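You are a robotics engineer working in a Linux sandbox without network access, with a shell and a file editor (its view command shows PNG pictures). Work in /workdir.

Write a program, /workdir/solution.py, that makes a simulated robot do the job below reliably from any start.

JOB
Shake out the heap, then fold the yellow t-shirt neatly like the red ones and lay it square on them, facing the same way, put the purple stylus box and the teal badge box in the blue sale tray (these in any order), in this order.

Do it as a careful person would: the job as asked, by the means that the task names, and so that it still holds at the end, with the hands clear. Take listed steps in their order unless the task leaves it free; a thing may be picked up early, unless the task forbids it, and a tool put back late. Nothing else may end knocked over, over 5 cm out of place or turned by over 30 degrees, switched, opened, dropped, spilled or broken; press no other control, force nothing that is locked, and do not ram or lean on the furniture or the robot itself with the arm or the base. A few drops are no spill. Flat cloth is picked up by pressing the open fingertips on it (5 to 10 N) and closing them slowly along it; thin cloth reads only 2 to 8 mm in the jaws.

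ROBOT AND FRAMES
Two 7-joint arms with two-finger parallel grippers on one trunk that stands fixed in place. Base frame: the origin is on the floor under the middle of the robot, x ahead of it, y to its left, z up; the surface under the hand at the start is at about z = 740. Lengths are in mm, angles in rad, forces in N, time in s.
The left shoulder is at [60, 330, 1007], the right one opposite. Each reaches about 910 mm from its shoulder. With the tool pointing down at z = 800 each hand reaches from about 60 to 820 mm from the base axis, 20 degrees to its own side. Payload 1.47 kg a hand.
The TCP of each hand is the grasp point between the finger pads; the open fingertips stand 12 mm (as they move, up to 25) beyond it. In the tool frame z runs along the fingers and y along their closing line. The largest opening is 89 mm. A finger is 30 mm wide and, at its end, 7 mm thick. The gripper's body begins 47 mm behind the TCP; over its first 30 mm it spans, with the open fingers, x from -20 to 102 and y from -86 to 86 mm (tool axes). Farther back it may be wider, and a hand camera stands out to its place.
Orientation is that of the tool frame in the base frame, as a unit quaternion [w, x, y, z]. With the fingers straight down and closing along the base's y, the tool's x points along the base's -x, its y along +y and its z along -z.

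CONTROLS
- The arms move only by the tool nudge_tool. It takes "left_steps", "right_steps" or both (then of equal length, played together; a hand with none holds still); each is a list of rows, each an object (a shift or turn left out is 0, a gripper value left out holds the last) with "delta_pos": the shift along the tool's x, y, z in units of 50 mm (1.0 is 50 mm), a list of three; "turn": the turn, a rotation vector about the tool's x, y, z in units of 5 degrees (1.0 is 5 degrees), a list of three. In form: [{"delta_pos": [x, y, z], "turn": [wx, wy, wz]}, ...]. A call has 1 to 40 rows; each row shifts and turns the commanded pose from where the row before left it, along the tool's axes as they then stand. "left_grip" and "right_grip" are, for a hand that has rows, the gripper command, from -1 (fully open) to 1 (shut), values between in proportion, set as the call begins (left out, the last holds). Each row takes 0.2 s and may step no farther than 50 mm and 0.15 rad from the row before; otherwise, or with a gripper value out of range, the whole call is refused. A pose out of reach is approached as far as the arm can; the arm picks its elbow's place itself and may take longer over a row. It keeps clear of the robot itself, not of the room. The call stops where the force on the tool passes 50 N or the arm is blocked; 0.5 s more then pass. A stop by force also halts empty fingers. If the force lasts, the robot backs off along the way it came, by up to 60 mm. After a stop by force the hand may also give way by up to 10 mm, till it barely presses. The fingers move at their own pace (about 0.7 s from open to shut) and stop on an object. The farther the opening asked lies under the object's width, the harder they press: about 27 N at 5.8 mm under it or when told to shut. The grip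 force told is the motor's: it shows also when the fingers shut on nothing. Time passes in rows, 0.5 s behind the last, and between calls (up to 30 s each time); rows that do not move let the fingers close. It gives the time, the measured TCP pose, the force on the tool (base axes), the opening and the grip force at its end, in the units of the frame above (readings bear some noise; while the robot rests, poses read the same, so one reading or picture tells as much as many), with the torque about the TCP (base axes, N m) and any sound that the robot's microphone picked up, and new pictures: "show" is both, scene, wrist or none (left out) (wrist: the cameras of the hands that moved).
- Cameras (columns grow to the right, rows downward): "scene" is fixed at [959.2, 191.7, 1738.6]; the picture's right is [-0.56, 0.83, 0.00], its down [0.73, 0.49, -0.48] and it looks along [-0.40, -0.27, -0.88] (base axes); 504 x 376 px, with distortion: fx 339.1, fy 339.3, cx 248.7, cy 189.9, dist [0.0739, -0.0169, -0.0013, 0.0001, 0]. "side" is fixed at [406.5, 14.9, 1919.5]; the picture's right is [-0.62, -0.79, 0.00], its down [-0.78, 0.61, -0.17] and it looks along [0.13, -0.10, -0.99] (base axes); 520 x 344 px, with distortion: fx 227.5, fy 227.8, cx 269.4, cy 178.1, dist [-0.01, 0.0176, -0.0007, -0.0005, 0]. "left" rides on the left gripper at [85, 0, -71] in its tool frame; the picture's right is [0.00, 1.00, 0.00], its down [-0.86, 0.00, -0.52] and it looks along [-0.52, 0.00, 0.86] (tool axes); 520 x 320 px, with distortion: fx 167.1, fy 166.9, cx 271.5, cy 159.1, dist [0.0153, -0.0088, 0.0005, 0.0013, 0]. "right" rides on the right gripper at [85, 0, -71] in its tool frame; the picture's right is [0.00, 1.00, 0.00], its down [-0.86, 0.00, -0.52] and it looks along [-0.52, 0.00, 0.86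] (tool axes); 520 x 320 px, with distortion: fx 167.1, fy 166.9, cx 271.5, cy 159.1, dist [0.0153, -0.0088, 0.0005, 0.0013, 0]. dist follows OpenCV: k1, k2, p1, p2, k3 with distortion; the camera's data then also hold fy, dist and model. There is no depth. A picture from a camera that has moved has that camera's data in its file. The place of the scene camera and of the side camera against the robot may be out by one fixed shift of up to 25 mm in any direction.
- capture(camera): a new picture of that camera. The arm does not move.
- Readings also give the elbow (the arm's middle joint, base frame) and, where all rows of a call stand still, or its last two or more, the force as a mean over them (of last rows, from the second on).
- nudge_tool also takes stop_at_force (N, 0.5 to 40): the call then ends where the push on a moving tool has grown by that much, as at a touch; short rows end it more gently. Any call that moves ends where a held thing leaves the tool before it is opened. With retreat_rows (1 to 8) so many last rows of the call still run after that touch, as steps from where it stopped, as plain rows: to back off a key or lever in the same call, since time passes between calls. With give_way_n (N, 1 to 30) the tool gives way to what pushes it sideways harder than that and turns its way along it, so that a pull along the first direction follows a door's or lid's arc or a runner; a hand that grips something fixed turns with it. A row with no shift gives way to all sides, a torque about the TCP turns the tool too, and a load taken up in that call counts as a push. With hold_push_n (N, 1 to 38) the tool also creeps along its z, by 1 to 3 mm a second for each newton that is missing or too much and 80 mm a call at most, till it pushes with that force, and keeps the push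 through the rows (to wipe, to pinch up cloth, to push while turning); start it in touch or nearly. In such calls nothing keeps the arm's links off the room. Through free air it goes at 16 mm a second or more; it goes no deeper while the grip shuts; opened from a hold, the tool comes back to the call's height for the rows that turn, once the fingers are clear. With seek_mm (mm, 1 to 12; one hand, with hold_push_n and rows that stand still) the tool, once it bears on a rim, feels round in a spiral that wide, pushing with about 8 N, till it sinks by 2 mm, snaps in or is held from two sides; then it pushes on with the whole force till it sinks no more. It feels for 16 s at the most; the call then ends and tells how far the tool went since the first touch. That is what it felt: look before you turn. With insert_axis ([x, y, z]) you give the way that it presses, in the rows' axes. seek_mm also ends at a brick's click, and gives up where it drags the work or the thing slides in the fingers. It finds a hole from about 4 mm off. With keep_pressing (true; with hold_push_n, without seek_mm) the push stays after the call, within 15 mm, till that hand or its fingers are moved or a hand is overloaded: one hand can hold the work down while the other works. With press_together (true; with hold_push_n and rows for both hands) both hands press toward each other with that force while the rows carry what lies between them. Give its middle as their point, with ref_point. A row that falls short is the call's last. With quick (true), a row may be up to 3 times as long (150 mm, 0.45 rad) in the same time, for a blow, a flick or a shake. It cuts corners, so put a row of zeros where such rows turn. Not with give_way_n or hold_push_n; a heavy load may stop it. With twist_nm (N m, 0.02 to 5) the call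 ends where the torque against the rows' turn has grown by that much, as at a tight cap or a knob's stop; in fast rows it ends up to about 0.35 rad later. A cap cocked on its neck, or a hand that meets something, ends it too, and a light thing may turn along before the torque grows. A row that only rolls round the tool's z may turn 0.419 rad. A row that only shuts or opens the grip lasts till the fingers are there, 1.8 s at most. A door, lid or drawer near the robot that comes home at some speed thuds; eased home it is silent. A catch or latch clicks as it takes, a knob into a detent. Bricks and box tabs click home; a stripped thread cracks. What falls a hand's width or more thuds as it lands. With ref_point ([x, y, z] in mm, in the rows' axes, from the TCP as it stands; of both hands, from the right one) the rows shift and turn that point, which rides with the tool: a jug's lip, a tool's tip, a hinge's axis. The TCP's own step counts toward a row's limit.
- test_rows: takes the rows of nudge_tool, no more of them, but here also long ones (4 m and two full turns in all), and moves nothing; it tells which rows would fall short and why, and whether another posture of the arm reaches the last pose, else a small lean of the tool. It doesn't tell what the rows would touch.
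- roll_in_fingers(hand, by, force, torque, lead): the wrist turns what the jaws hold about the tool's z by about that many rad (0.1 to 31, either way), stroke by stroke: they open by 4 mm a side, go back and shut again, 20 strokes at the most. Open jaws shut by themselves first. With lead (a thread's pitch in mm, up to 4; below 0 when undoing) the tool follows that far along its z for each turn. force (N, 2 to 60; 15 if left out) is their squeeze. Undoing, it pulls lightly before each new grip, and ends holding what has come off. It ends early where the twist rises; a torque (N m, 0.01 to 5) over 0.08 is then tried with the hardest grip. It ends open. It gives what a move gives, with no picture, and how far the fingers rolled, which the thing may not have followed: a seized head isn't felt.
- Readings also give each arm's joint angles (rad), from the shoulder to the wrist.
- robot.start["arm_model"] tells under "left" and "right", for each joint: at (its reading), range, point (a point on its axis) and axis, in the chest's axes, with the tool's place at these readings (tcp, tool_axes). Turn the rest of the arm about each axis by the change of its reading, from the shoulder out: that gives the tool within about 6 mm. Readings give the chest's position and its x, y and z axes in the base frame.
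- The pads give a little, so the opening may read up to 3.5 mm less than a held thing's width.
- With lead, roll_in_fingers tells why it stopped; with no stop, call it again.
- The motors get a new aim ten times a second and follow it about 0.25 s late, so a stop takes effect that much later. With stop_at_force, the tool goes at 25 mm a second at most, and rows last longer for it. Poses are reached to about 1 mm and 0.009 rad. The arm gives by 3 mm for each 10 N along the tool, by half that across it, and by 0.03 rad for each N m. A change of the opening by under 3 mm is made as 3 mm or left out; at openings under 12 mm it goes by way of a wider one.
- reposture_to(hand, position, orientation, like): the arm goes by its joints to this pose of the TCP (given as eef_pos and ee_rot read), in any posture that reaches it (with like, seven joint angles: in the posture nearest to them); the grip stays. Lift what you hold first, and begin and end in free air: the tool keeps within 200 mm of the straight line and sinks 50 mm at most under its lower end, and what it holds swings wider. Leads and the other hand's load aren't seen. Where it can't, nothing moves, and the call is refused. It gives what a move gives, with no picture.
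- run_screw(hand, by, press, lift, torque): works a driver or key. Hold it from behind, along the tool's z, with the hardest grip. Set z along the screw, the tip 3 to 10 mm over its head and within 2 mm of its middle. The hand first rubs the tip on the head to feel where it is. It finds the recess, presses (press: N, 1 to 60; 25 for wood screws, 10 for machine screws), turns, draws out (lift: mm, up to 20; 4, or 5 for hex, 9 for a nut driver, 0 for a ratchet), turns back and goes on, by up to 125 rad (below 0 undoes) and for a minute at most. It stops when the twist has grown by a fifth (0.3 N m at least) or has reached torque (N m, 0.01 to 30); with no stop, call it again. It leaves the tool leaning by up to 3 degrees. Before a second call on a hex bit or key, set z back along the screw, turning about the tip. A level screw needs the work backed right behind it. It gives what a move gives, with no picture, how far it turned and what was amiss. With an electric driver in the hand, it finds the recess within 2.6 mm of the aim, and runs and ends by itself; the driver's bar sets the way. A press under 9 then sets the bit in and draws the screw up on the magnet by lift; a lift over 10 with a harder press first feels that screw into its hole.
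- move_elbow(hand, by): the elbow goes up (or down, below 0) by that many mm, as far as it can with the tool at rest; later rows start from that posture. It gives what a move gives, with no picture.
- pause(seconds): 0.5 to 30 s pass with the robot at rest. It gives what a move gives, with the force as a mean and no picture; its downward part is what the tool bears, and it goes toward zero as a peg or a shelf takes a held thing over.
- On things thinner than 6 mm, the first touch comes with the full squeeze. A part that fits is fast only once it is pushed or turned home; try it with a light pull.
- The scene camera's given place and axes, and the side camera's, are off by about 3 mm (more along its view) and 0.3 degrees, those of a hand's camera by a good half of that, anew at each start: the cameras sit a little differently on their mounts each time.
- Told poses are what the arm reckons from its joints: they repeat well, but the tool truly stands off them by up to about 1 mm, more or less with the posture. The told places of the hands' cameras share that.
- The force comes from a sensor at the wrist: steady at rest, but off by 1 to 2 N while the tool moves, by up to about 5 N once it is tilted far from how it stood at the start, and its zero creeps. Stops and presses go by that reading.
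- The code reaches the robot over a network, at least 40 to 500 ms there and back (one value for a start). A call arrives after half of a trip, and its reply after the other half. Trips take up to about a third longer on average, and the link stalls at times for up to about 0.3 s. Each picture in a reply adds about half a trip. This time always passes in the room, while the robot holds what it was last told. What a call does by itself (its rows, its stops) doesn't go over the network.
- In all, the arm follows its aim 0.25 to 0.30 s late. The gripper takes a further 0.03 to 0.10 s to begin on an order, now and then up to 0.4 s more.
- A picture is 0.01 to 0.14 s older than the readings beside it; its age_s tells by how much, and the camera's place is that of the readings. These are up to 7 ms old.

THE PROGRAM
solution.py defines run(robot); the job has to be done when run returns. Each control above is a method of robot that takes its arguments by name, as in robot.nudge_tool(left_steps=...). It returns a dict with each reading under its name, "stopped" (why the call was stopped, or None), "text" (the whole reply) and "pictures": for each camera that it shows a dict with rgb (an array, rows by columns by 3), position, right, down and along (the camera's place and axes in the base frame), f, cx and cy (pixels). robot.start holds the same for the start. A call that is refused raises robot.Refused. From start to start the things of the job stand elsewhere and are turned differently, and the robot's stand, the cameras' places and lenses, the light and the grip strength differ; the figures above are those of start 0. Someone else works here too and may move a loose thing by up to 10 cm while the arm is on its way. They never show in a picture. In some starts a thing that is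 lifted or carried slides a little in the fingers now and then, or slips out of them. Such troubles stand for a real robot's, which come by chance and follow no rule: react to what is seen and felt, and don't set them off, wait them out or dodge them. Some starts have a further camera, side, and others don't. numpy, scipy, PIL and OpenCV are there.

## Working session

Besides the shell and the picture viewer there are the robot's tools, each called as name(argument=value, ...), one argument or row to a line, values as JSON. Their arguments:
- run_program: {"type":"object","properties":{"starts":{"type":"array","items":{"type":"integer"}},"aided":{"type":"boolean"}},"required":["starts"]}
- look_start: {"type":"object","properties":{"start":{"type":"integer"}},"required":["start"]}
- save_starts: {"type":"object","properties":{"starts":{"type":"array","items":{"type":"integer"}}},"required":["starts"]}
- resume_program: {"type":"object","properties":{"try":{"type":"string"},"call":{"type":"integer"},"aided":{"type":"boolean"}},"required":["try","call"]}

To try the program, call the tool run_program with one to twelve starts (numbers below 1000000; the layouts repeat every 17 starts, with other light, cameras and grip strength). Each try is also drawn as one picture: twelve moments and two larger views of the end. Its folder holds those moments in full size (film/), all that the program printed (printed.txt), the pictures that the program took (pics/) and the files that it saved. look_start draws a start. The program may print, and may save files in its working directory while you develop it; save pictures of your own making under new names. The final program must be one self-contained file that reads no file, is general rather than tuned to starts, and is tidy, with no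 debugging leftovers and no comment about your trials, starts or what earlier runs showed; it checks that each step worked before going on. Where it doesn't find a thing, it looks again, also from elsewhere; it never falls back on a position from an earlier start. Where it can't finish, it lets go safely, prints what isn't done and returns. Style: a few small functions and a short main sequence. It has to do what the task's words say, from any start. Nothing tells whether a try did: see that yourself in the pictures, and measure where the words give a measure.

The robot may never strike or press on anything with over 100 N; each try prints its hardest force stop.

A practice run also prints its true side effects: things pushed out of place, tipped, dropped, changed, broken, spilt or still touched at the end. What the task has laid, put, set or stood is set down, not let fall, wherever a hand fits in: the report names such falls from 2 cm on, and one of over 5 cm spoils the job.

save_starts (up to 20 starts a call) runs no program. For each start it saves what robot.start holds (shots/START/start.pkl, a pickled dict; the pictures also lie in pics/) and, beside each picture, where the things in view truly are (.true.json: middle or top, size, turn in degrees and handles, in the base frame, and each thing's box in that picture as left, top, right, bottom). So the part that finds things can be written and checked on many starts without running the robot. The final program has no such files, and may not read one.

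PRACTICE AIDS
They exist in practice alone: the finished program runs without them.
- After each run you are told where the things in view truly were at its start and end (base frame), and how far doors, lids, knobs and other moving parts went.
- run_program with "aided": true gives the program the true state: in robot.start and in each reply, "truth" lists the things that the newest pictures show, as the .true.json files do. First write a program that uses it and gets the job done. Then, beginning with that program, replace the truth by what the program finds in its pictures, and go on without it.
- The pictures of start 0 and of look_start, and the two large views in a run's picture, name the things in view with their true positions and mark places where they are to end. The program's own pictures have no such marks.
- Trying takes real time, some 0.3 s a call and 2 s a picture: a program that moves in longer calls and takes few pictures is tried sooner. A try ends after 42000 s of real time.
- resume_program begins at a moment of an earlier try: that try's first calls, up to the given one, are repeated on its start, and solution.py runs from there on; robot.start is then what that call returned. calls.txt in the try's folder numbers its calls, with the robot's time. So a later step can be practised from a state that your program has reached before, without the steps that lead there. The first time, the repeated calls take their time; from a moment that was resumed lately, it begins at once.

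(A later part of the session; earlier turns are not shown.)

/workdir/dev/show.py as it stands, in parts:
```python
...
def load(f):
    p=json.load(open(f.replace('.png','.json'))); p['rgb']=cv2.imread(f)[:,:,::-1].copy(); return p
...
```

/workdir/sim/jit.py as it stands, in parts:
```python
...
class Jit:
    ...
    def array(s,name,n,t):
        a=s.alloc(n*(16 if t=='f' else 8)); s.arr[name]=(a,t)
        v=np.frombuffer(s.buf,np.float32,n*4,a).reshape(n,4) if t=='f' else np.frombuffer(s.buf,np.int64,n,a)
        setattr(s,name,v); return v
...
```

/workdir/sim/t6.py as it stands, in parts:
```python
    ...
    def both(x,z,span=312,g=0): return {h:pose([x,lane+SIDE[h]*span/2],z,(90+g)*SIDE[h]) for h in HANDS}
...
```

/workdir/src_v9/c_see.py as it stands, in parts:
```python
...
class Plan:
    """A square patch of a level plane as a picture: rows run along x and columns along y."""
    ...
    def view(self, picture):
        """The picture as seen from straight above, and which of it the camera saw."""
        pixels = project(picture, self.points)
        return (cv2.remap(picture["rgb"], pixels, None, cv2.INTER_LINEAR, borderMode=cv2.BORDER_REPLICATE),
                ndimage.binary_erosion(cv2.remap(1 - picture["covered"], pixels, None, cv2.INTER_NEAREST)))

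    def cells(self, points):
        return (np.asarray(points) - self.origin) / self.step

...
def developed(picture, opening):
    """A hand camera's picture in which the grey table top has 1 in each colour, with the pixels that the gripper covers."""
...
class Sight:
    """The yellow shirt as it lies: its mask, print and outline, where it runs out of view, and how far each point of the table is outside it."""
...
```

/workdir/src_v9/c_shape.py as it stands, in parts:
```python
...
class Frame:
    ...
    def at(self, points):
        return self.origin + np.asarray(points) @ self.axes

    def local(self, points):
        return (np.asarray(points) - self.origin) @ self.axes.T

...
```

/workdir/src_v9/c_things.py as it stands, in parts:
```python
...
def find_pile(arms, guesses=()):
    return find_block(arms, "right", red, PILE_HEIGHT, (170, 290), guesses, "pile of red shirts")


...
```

View /tmp/obl23.png

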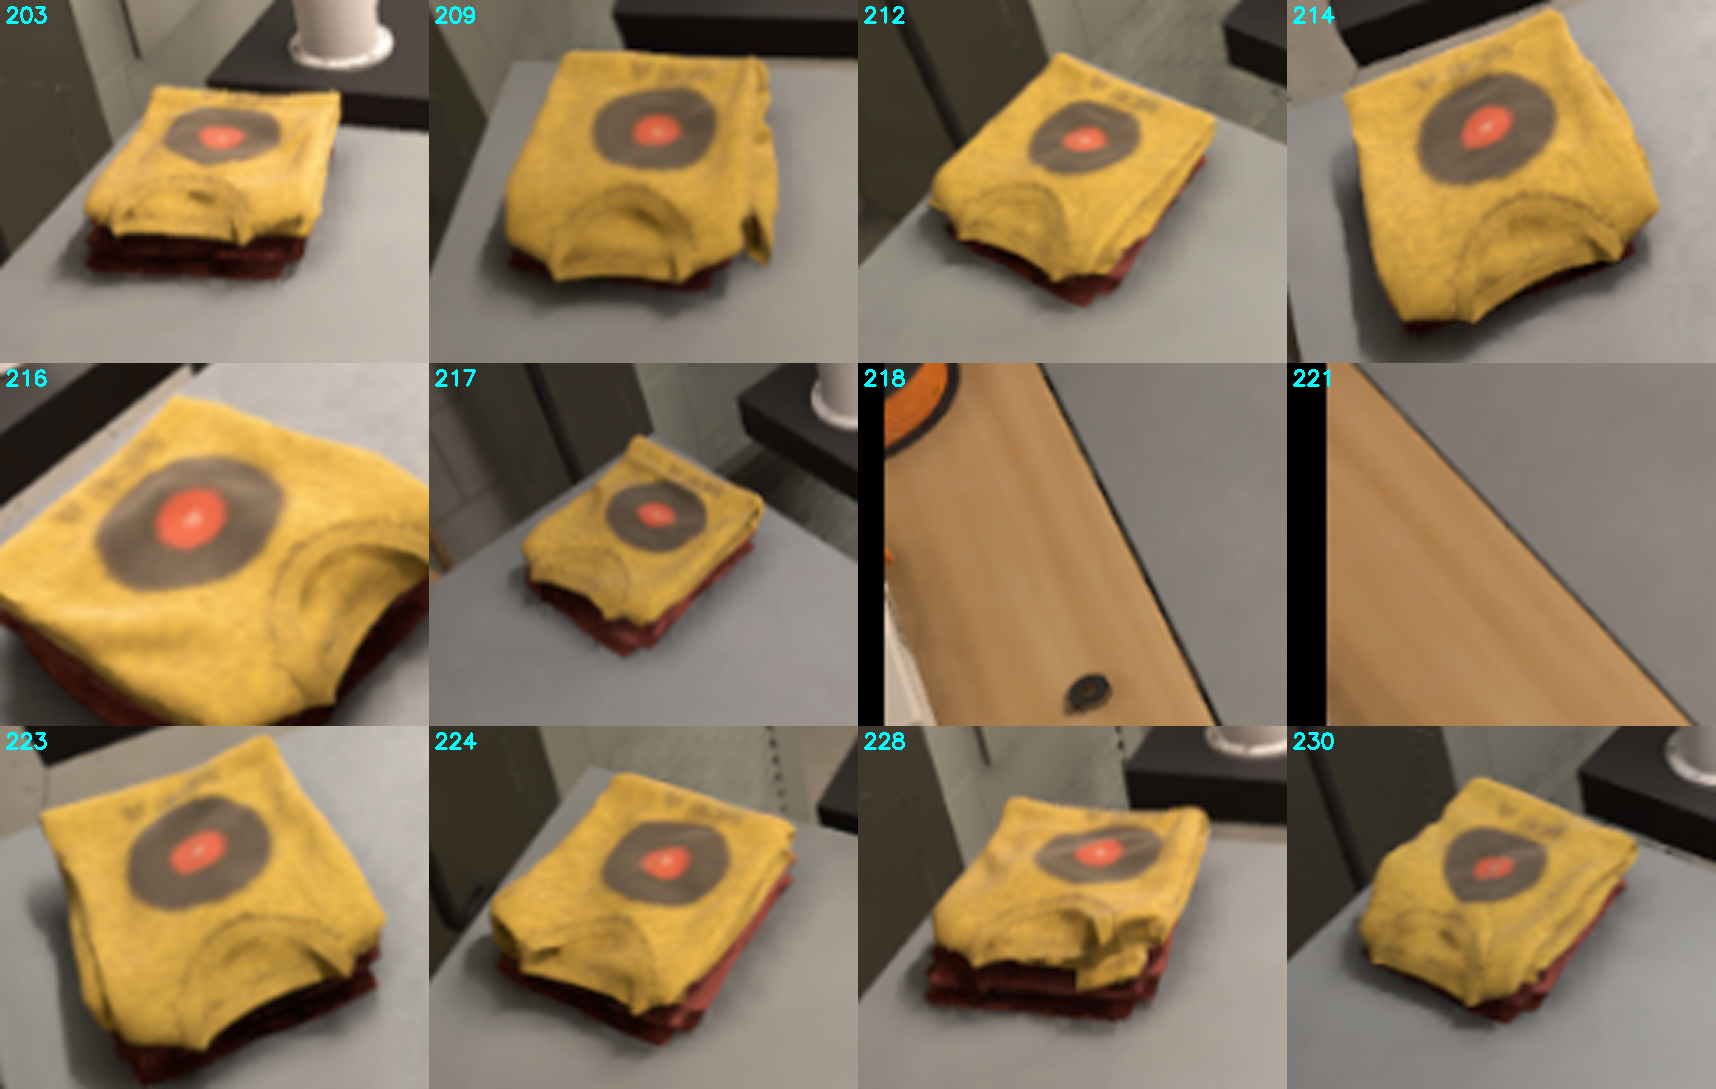

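View /tmp/box23.png

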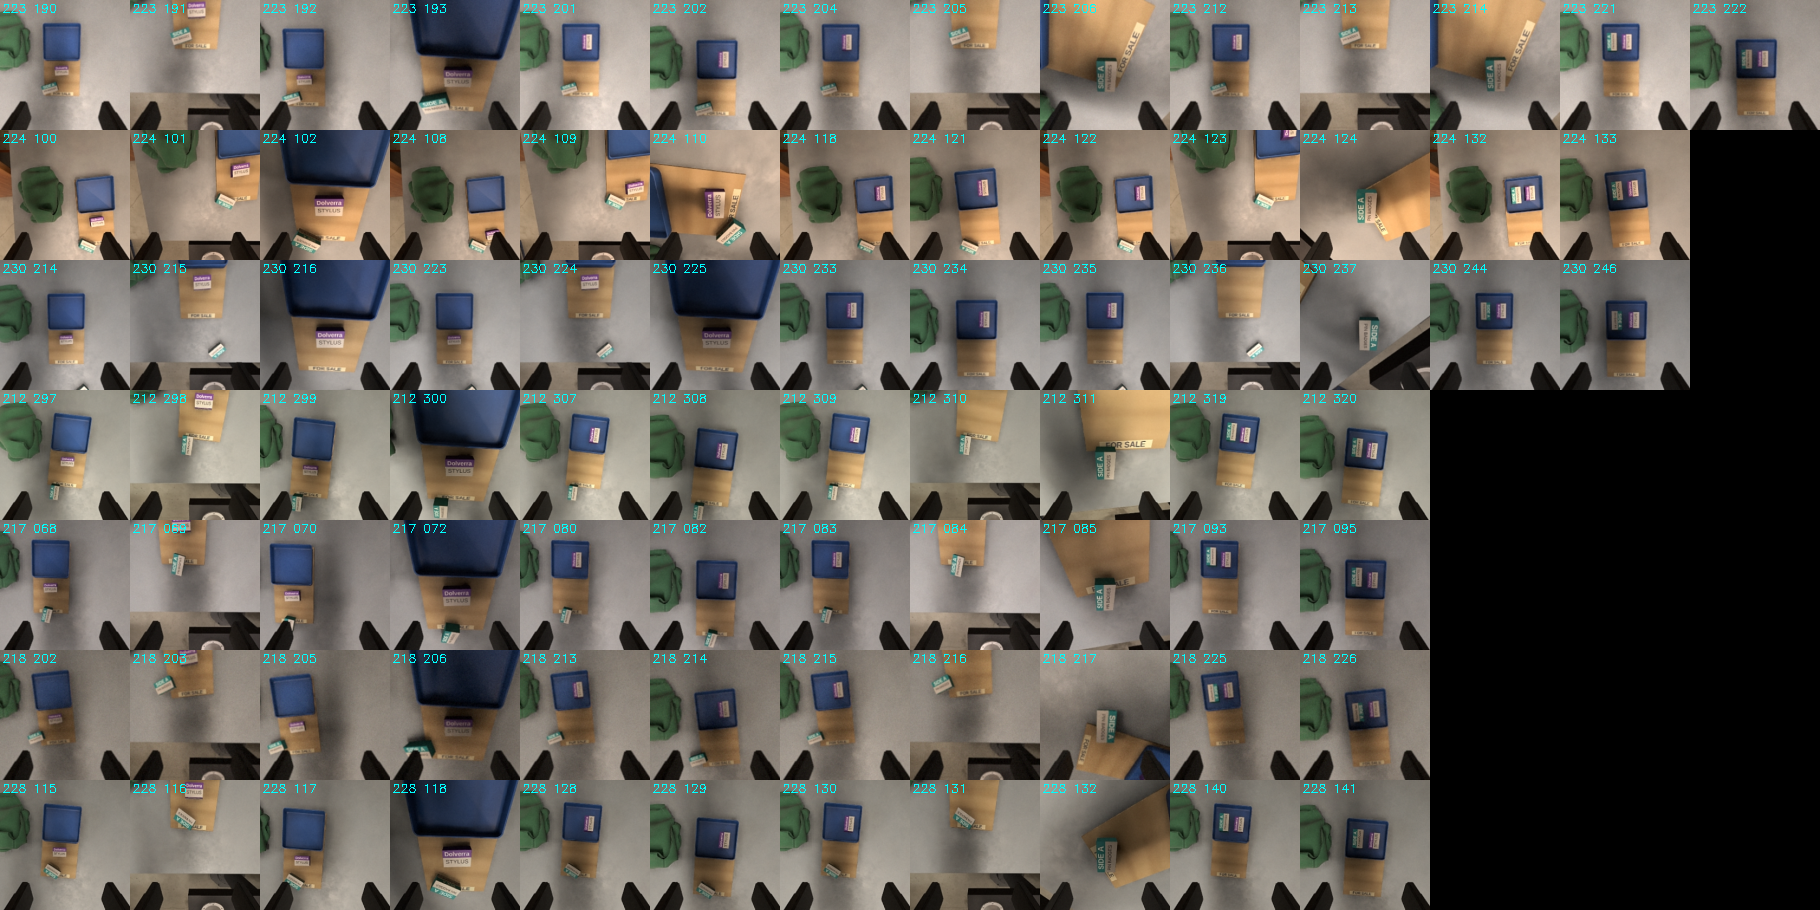

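```bash
cd /workdir; python3 - <<'E'
import cv2,numpy as np,glob,os
T=[]
for s in (218,221,223,228):
    d=f'runs/023_start{s}'
    a=cv2.imread(sorted(glob.glob(d+'/film/*.png'))[-1]); a=cv2.resize(a[:300,:400],None,fx=2.1,fy=2.1,interpolation=cv2.INTER_CUBIC)
    cv2.putText(a,str(s),(5,22),0,.7,(255,255,0),2); T.append(a)
cv2.imwrite('/tmp/obl23b.png',np.vstack([np.hstack(T[:2]),np.hstack(T[2:])]))
E
for s in 223 224 230; do echo == $s; tail -36 runs/023_start$s/calls.txt | awk '{printf "%s:%s ", $1,$2} END{print ""}'; done; ls dev; cat dev/plan.py | head -40; cat dev/ends*.py 2>/dev/null | head -70
```

```text
== 223
146:443.9 147:447.3 148:449.7 149:452.4 150:454.5 151:456.4 152:458.8 153:460.8 154:463.4 155:464.8 156:466.9 157:469.3 158:471.1 159:473.9 160:476.3 161:479.1 162:480.8 163:483.5 164:486.0 165:487.6 166:490.6 167:492.2 168:494.2 169:496.6 170:498.0 171:500.0 172:501.5 173:503.9 174:505.6 175:507.6 176:509.9 177:511.7 178:514.3 179:516.7 180:518.5 181:520.6 
== 224
68:194.4 69:199.6 70:202.8 71:204.5 72:207.2 73:209.2 74:212.0 75:213.5 76:215.8 77:217.3 78:219.3 79:221.5 80:223.1 81:224.6 82:226.1 83:228.3 84:229.8 85:231.8 86:234.0 87:236.6 88:239.2 89:241.5 90:243.6 91:247.2 92:248.7 93:251.4 94:252.9 95:256.0 96:257.5 97:259.4 98:261.6 99:263.8 100:266.3 101:268.6 102:270.8 103:273.1 
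== 230
166:550.3 167:555.2 168:558.8 169:561.5 170:565.3 171:567.8 172:571.0 173:573.0 174:576.1 175:579.7 176:582.9 177:585.3 178:588.1 179:589.9 180:591.6 181:593.6 182:596.1 183:598.0 184:600.3 185:602.9 186:605.0 187:607.9 188:610.6 189:613.0 190:615.6 191:617.7 192:619.7 193:622.1 194:624.2 195:626.6 196:629.3 197:632.4 198:634.9 199:637.7 200:640.4 201:642.3 
base0.py
be.py
c1.py
c2.py
c3.py
ck.py
collar.py
collar2.py
cr.py
dry.py
e1.py
e2.py
e3.py
e4.py
ed.py
ends.py
fake.py
fin.py
geo.py
kin.py
kq.py
lanes.py
lanes2.py
lg.sh
lib3.py
logger.py
looks.py
mv.py
ov.py
ov2.py
ov3.py
passes.py
plan.py
rec.py
s1.py
s2.py
s3.py
s4.py
show.py
sleeves.py
solution_v7.py
solution_v8.py
solution_v9.py
steps.py
t.py
t2.py
tr.py
v1.py
v2.py
v3.py
v4.py
v5.py
v6.py
v7.py
vis0.py
x1.py
x2.py
x3.py
x4.py
x5.py
x6.py
x7.py
x8.py
x9.py
import sys; sys.path[:0]=['/workdir/dev','/workdir/sim']; from run import *
G=program(); globals().update({k:v for k,v in G.items() if k[0]!='_'})
def planview(f,mid=(510,20),size=600,h=6,step=1.0):
    P=[load(q) for q in(f,f.replace('left','right')) if os.path.exists(q)] if 'left' in f else [load(f)]
    pl=Plan(mid,size,h,step); V=[]
    for p in P: p['covered']=hand_mask(p,89); V.append(pl.view(p))
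    im=V[0][0] if len(V)==1 else np.where((V[0][1]&((pl.y>np.mean([p['position'][1] for p in P]))|~V[1][1]))[...,None],V[0][0],V[1][0])
    im=np.ascontiguousarray(im[::-1,::-1]); n=im.shape[0]
    for v in range(-1000,1100,50):
        r=n-1-int((v-pl.origin[0])/step); c=n-1-int((v-pl.origin[1])/step)
        if 0<=r<n: cv2.line(im,(0,r),(8,r),(0,255,255)); cv2.putText(im,str(v),(10,r+3),0,0.3,(0,255,255))
        if 0<=c<n: cv2.line(im,(c,n),(c,n-8),(0,255,255)); cv2.putText(im,str(v),(c-10,n-10),0,0.3,(0,255,255))
    return lab(im,f.split('/')[-3]+' '+os.path.basename(f)[:3])
if __name__=='__main__':
    cols=int(sys.argv[1]); mid=eval(sys.argv[2]); size=int(sys.argv[3]); step=float(sys.argv[4])
    sheet([planview(f,mid,size,step=step) for f in sys.argv[5:]],cols,'/workdir/view/a.png')
import sys; sys.path[:0]=['/workdir/dev']; from plan import *
from PIL import Image
T=[]
for d in sys.argv[2:]:
    F=sorted(os.path.basename(f) for f in glob.glob(d+'/pics/*_right.png')); both=[f for f in F if os.path.exists(d+'/pics/'+f.replace('right','left'))]; after=[f for f in F if f>both[-1]]
    P=[developed(load(d+'/pics/'+f),89) for f in after[:2]]
    G['look_down']=lambda *a:P[0]; pile=find_pile(None)
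    row=[]
    for p,h in zip(P,(41,63)):
        pl=Plan(pile.middle,340,h,1.0); rgb,_=pl.view(p); im=np.clip(rgb*140,0,255).astype(np.uint8).copy()
        c=np.array([pile.at(a*122,b*107.5) for a,b in((1,1),(1,-1),(-1,-1),(-1,1))]); cv2.polylines(im,[pl.cells(c)[:,::-1].astype(np.int32)],True,(0,255,255),1)
        im=im[::-1,::-1].copy(); cv2.putText(im,d.split('start')[1],(4,16),0,0.5,(255,255,255),1); row.append(im)
    T.append(np.hstack(row))
while len(T)%2: T.append(T[0]*0)
Image.fromarray(np.vstack([np.hstack(T[i:i+2]) for i in range(0,len(T),2)])).save(sys.argv[1])
```

View /tmp/obl23b.png

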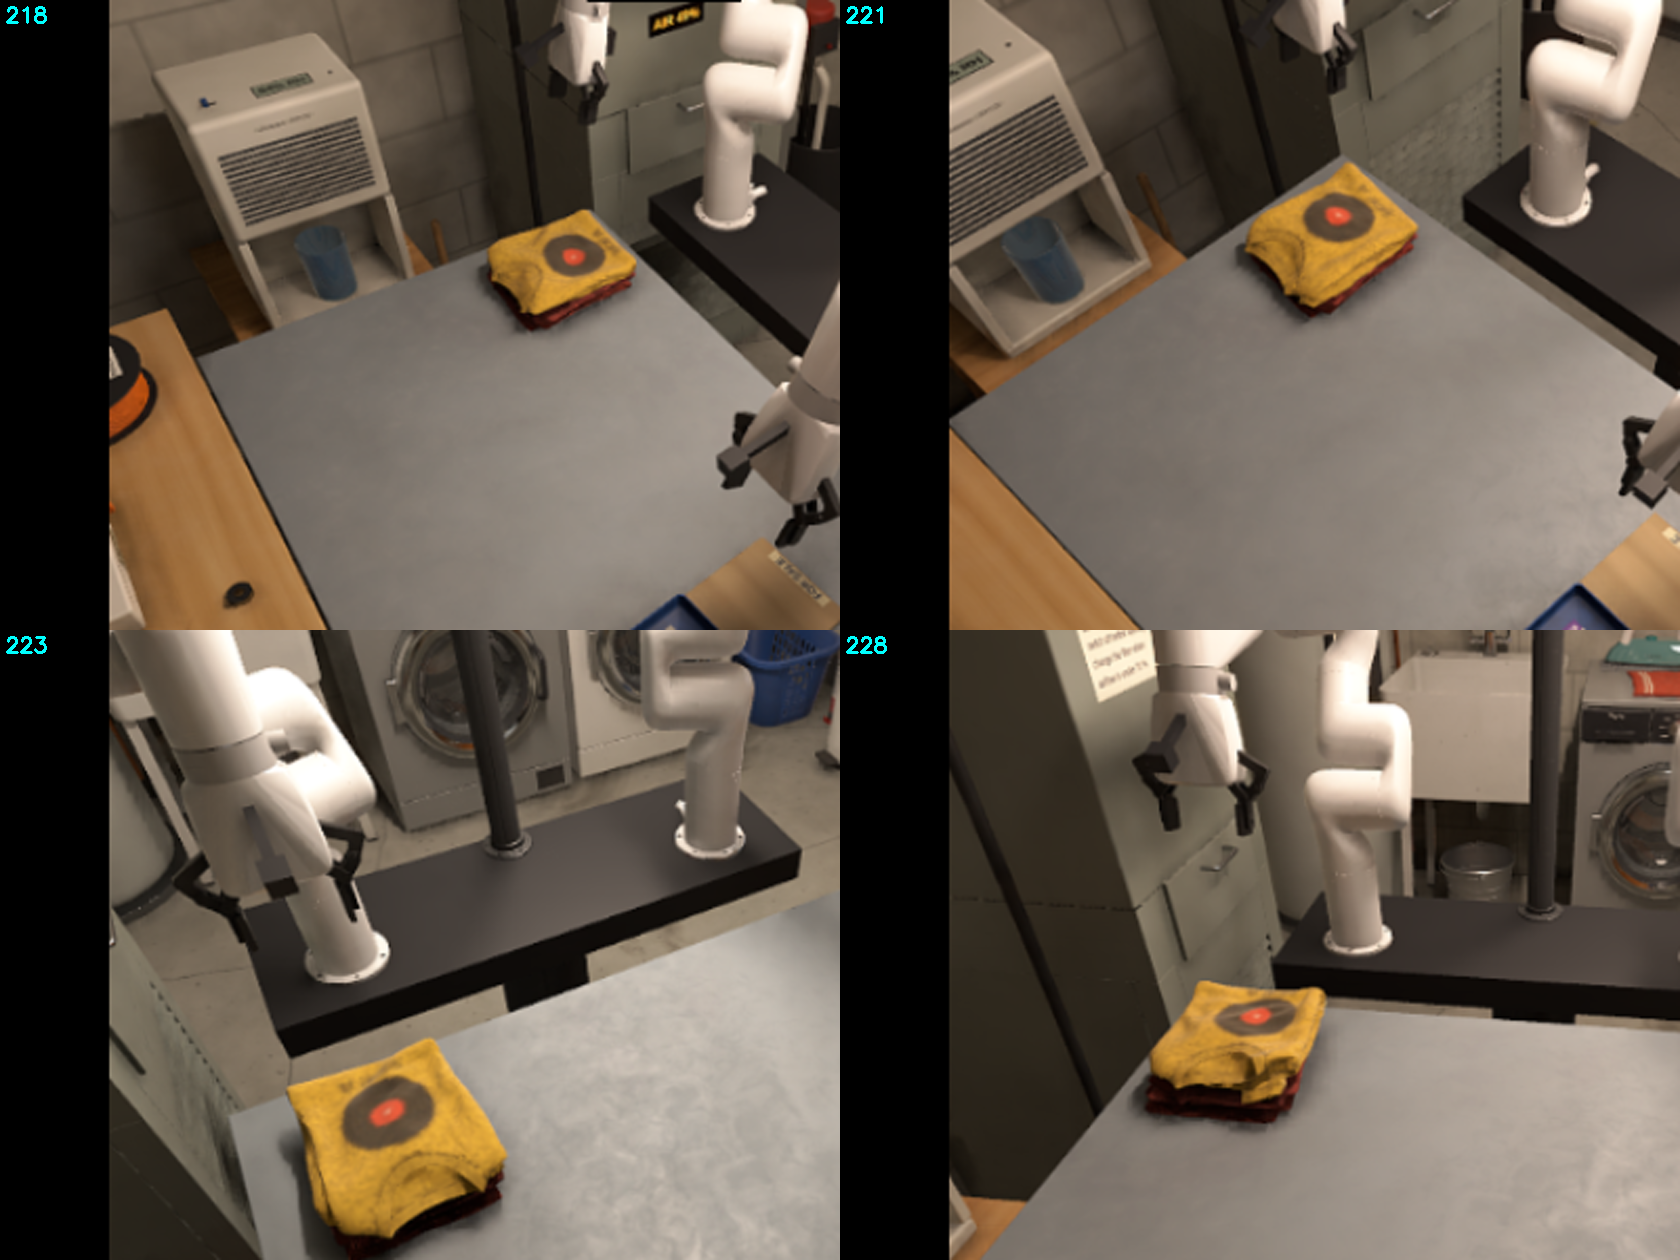

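```bash
cd /workdir; cat > /tmp/m.py <<'E'
import sys; sys.path[:0]=['/workdir/dev']; from plan import *
from PIL import Image
T=[]
for s in (228,223,224,209):
    d=f'/workdir/runs/023_start{s}'
    F=sorted(os.path.basename(f) for f in glob.glob(d+'/pics/*_right.png')); both=[f for f in F if os.path.exists(d+'/pics/'+f.replace('right','left'))]; after=[f for f in F if f>both[-1]]
    P=[developed(load(d+'/pics/'+f),89) for f in after[:2]]
    G['look_down']=lambda *a:P[0]; pile=find_pile(None)
    print(s,'camera',np.round(P[1]['position']),'pile',pile.middle.round(),round(pile.length),round(pile.width))
    for h in (63,45,30,10):
        si=Sight([P[1]],pile.middle,600,h); o=pile.local(si.outline)
        print('  height',h,'beyond the declared 244x215 edges (far,left,near,right):',(o.max(0)-[122,107.5]).round(),(-o.min(0)-[122,107.5]).round())
    pl=Plan(pile.middle,320,50,0.7); rgb,_=pl.view(P[1]); im=np.clip(rgb*140,0,255).astype(np.uint8).copy()
    for m,col in((0,(0,255,255)),(15,(255,0,255))):
        c=np.array([pile.at(a*(122+m),b*(107.5+m)) for a,b in((1,1),(1,-1),(-1,-1),(-1,1))]); cv2.polylines(im,[pl.cells(c)[:,::-1].astype(np.int32)],True,col,1)
    im=im[::-1,::-1].copy(); cv2.putText(im,str(s),(4,16),0,0.5,(255,255,255),1); T.append(im)
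Image.fromarray(np.hstack(T)).save('/tmp/m.png')
E
python3 /tmp/m.py
```

```text
228 camera [ 468. -390. 1183.] pile [ 461. -391.] 218 196
  height 63 beyond the declared 244x215 edges (far,left,near,right): [-5.  5.] [ 4. -4.]
  height 45 beyond the declared 244x215 edges (far,left,near,right): [-0. 11.] [10.  1.]
  height 30 beyond the declared 244x215 edges (far,left,near,right): [ 4. 15.] [15.  5.]
  height 10 beyond the declared 244x215 edges (far,left,near,right): [10. 21.] [22. 10.]
223 camera [ 468. -362. 1182.] pile [ 462. -362.] 218 194
  height 63 beyond the declared 244x215 edges (far,left,near,right): [-2. -2.] [6. 2.]
  height 45 beyond the declared 244x215 edges (far,left,near,right): [3. 4.] [12.  8.]
  height 30 beyond the declared 244x215 edges (far,left,near,right): [7. 8.] [17. 13.]
  height 10 beyond the declared 244x215 edges (far,left,near,right): [13. 13.] [25. 19.]
224 camera [ 440. -532. 1182.] pile [ 360. -533.] 217 193
  height 63 beyond the declared 244x215 edges (far,left,near,right): [-2. -7.] [-6.  2.]
  height 45 beyond the declared 244x215 edges (far,left,near,right): [ 0. -3.] [4. 8.]
  height 30 beyond the declared 244x215 edges (far,left,near,right): [2. 1.] [11. 13.]
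  height 10 beyond the declared 244x215 edges (far,left,near,right): [4. 5.] [22. 19.]
209 camera [ 453. -371. 1182.] pile [ 399. -371.] 218 194
  height 63 beyond the declared 244x215 edges (far,left,near,right): [ 9. 12.] [-11.  -6.]
  height 45 beyond the declared 244x215 edges (far,left,near,right): [12. 18.] [-3. -0.]
  height 30 beyond the declared 244x215 edges (far,left,near,right): [16. 22.] [4. 4.]
  height 10 beyond the declared 244x215 edges (far,left,near,right): [20. 28.] [13.  9.]
```

View /tmp/m.png

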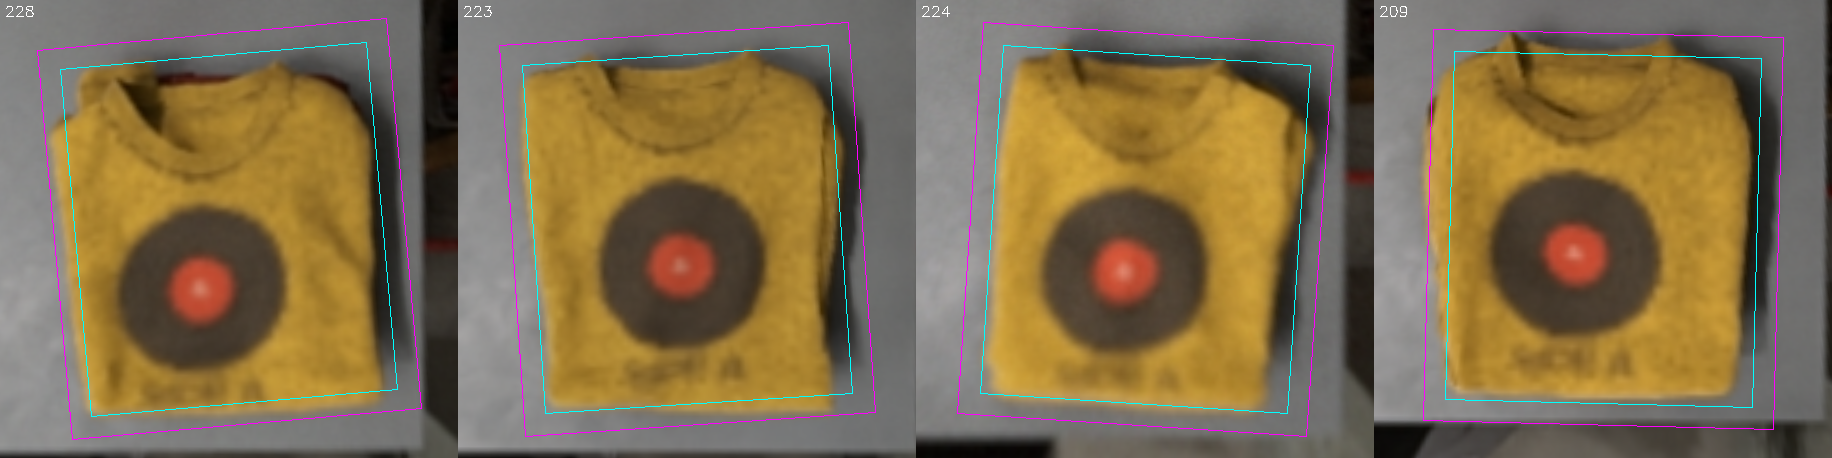

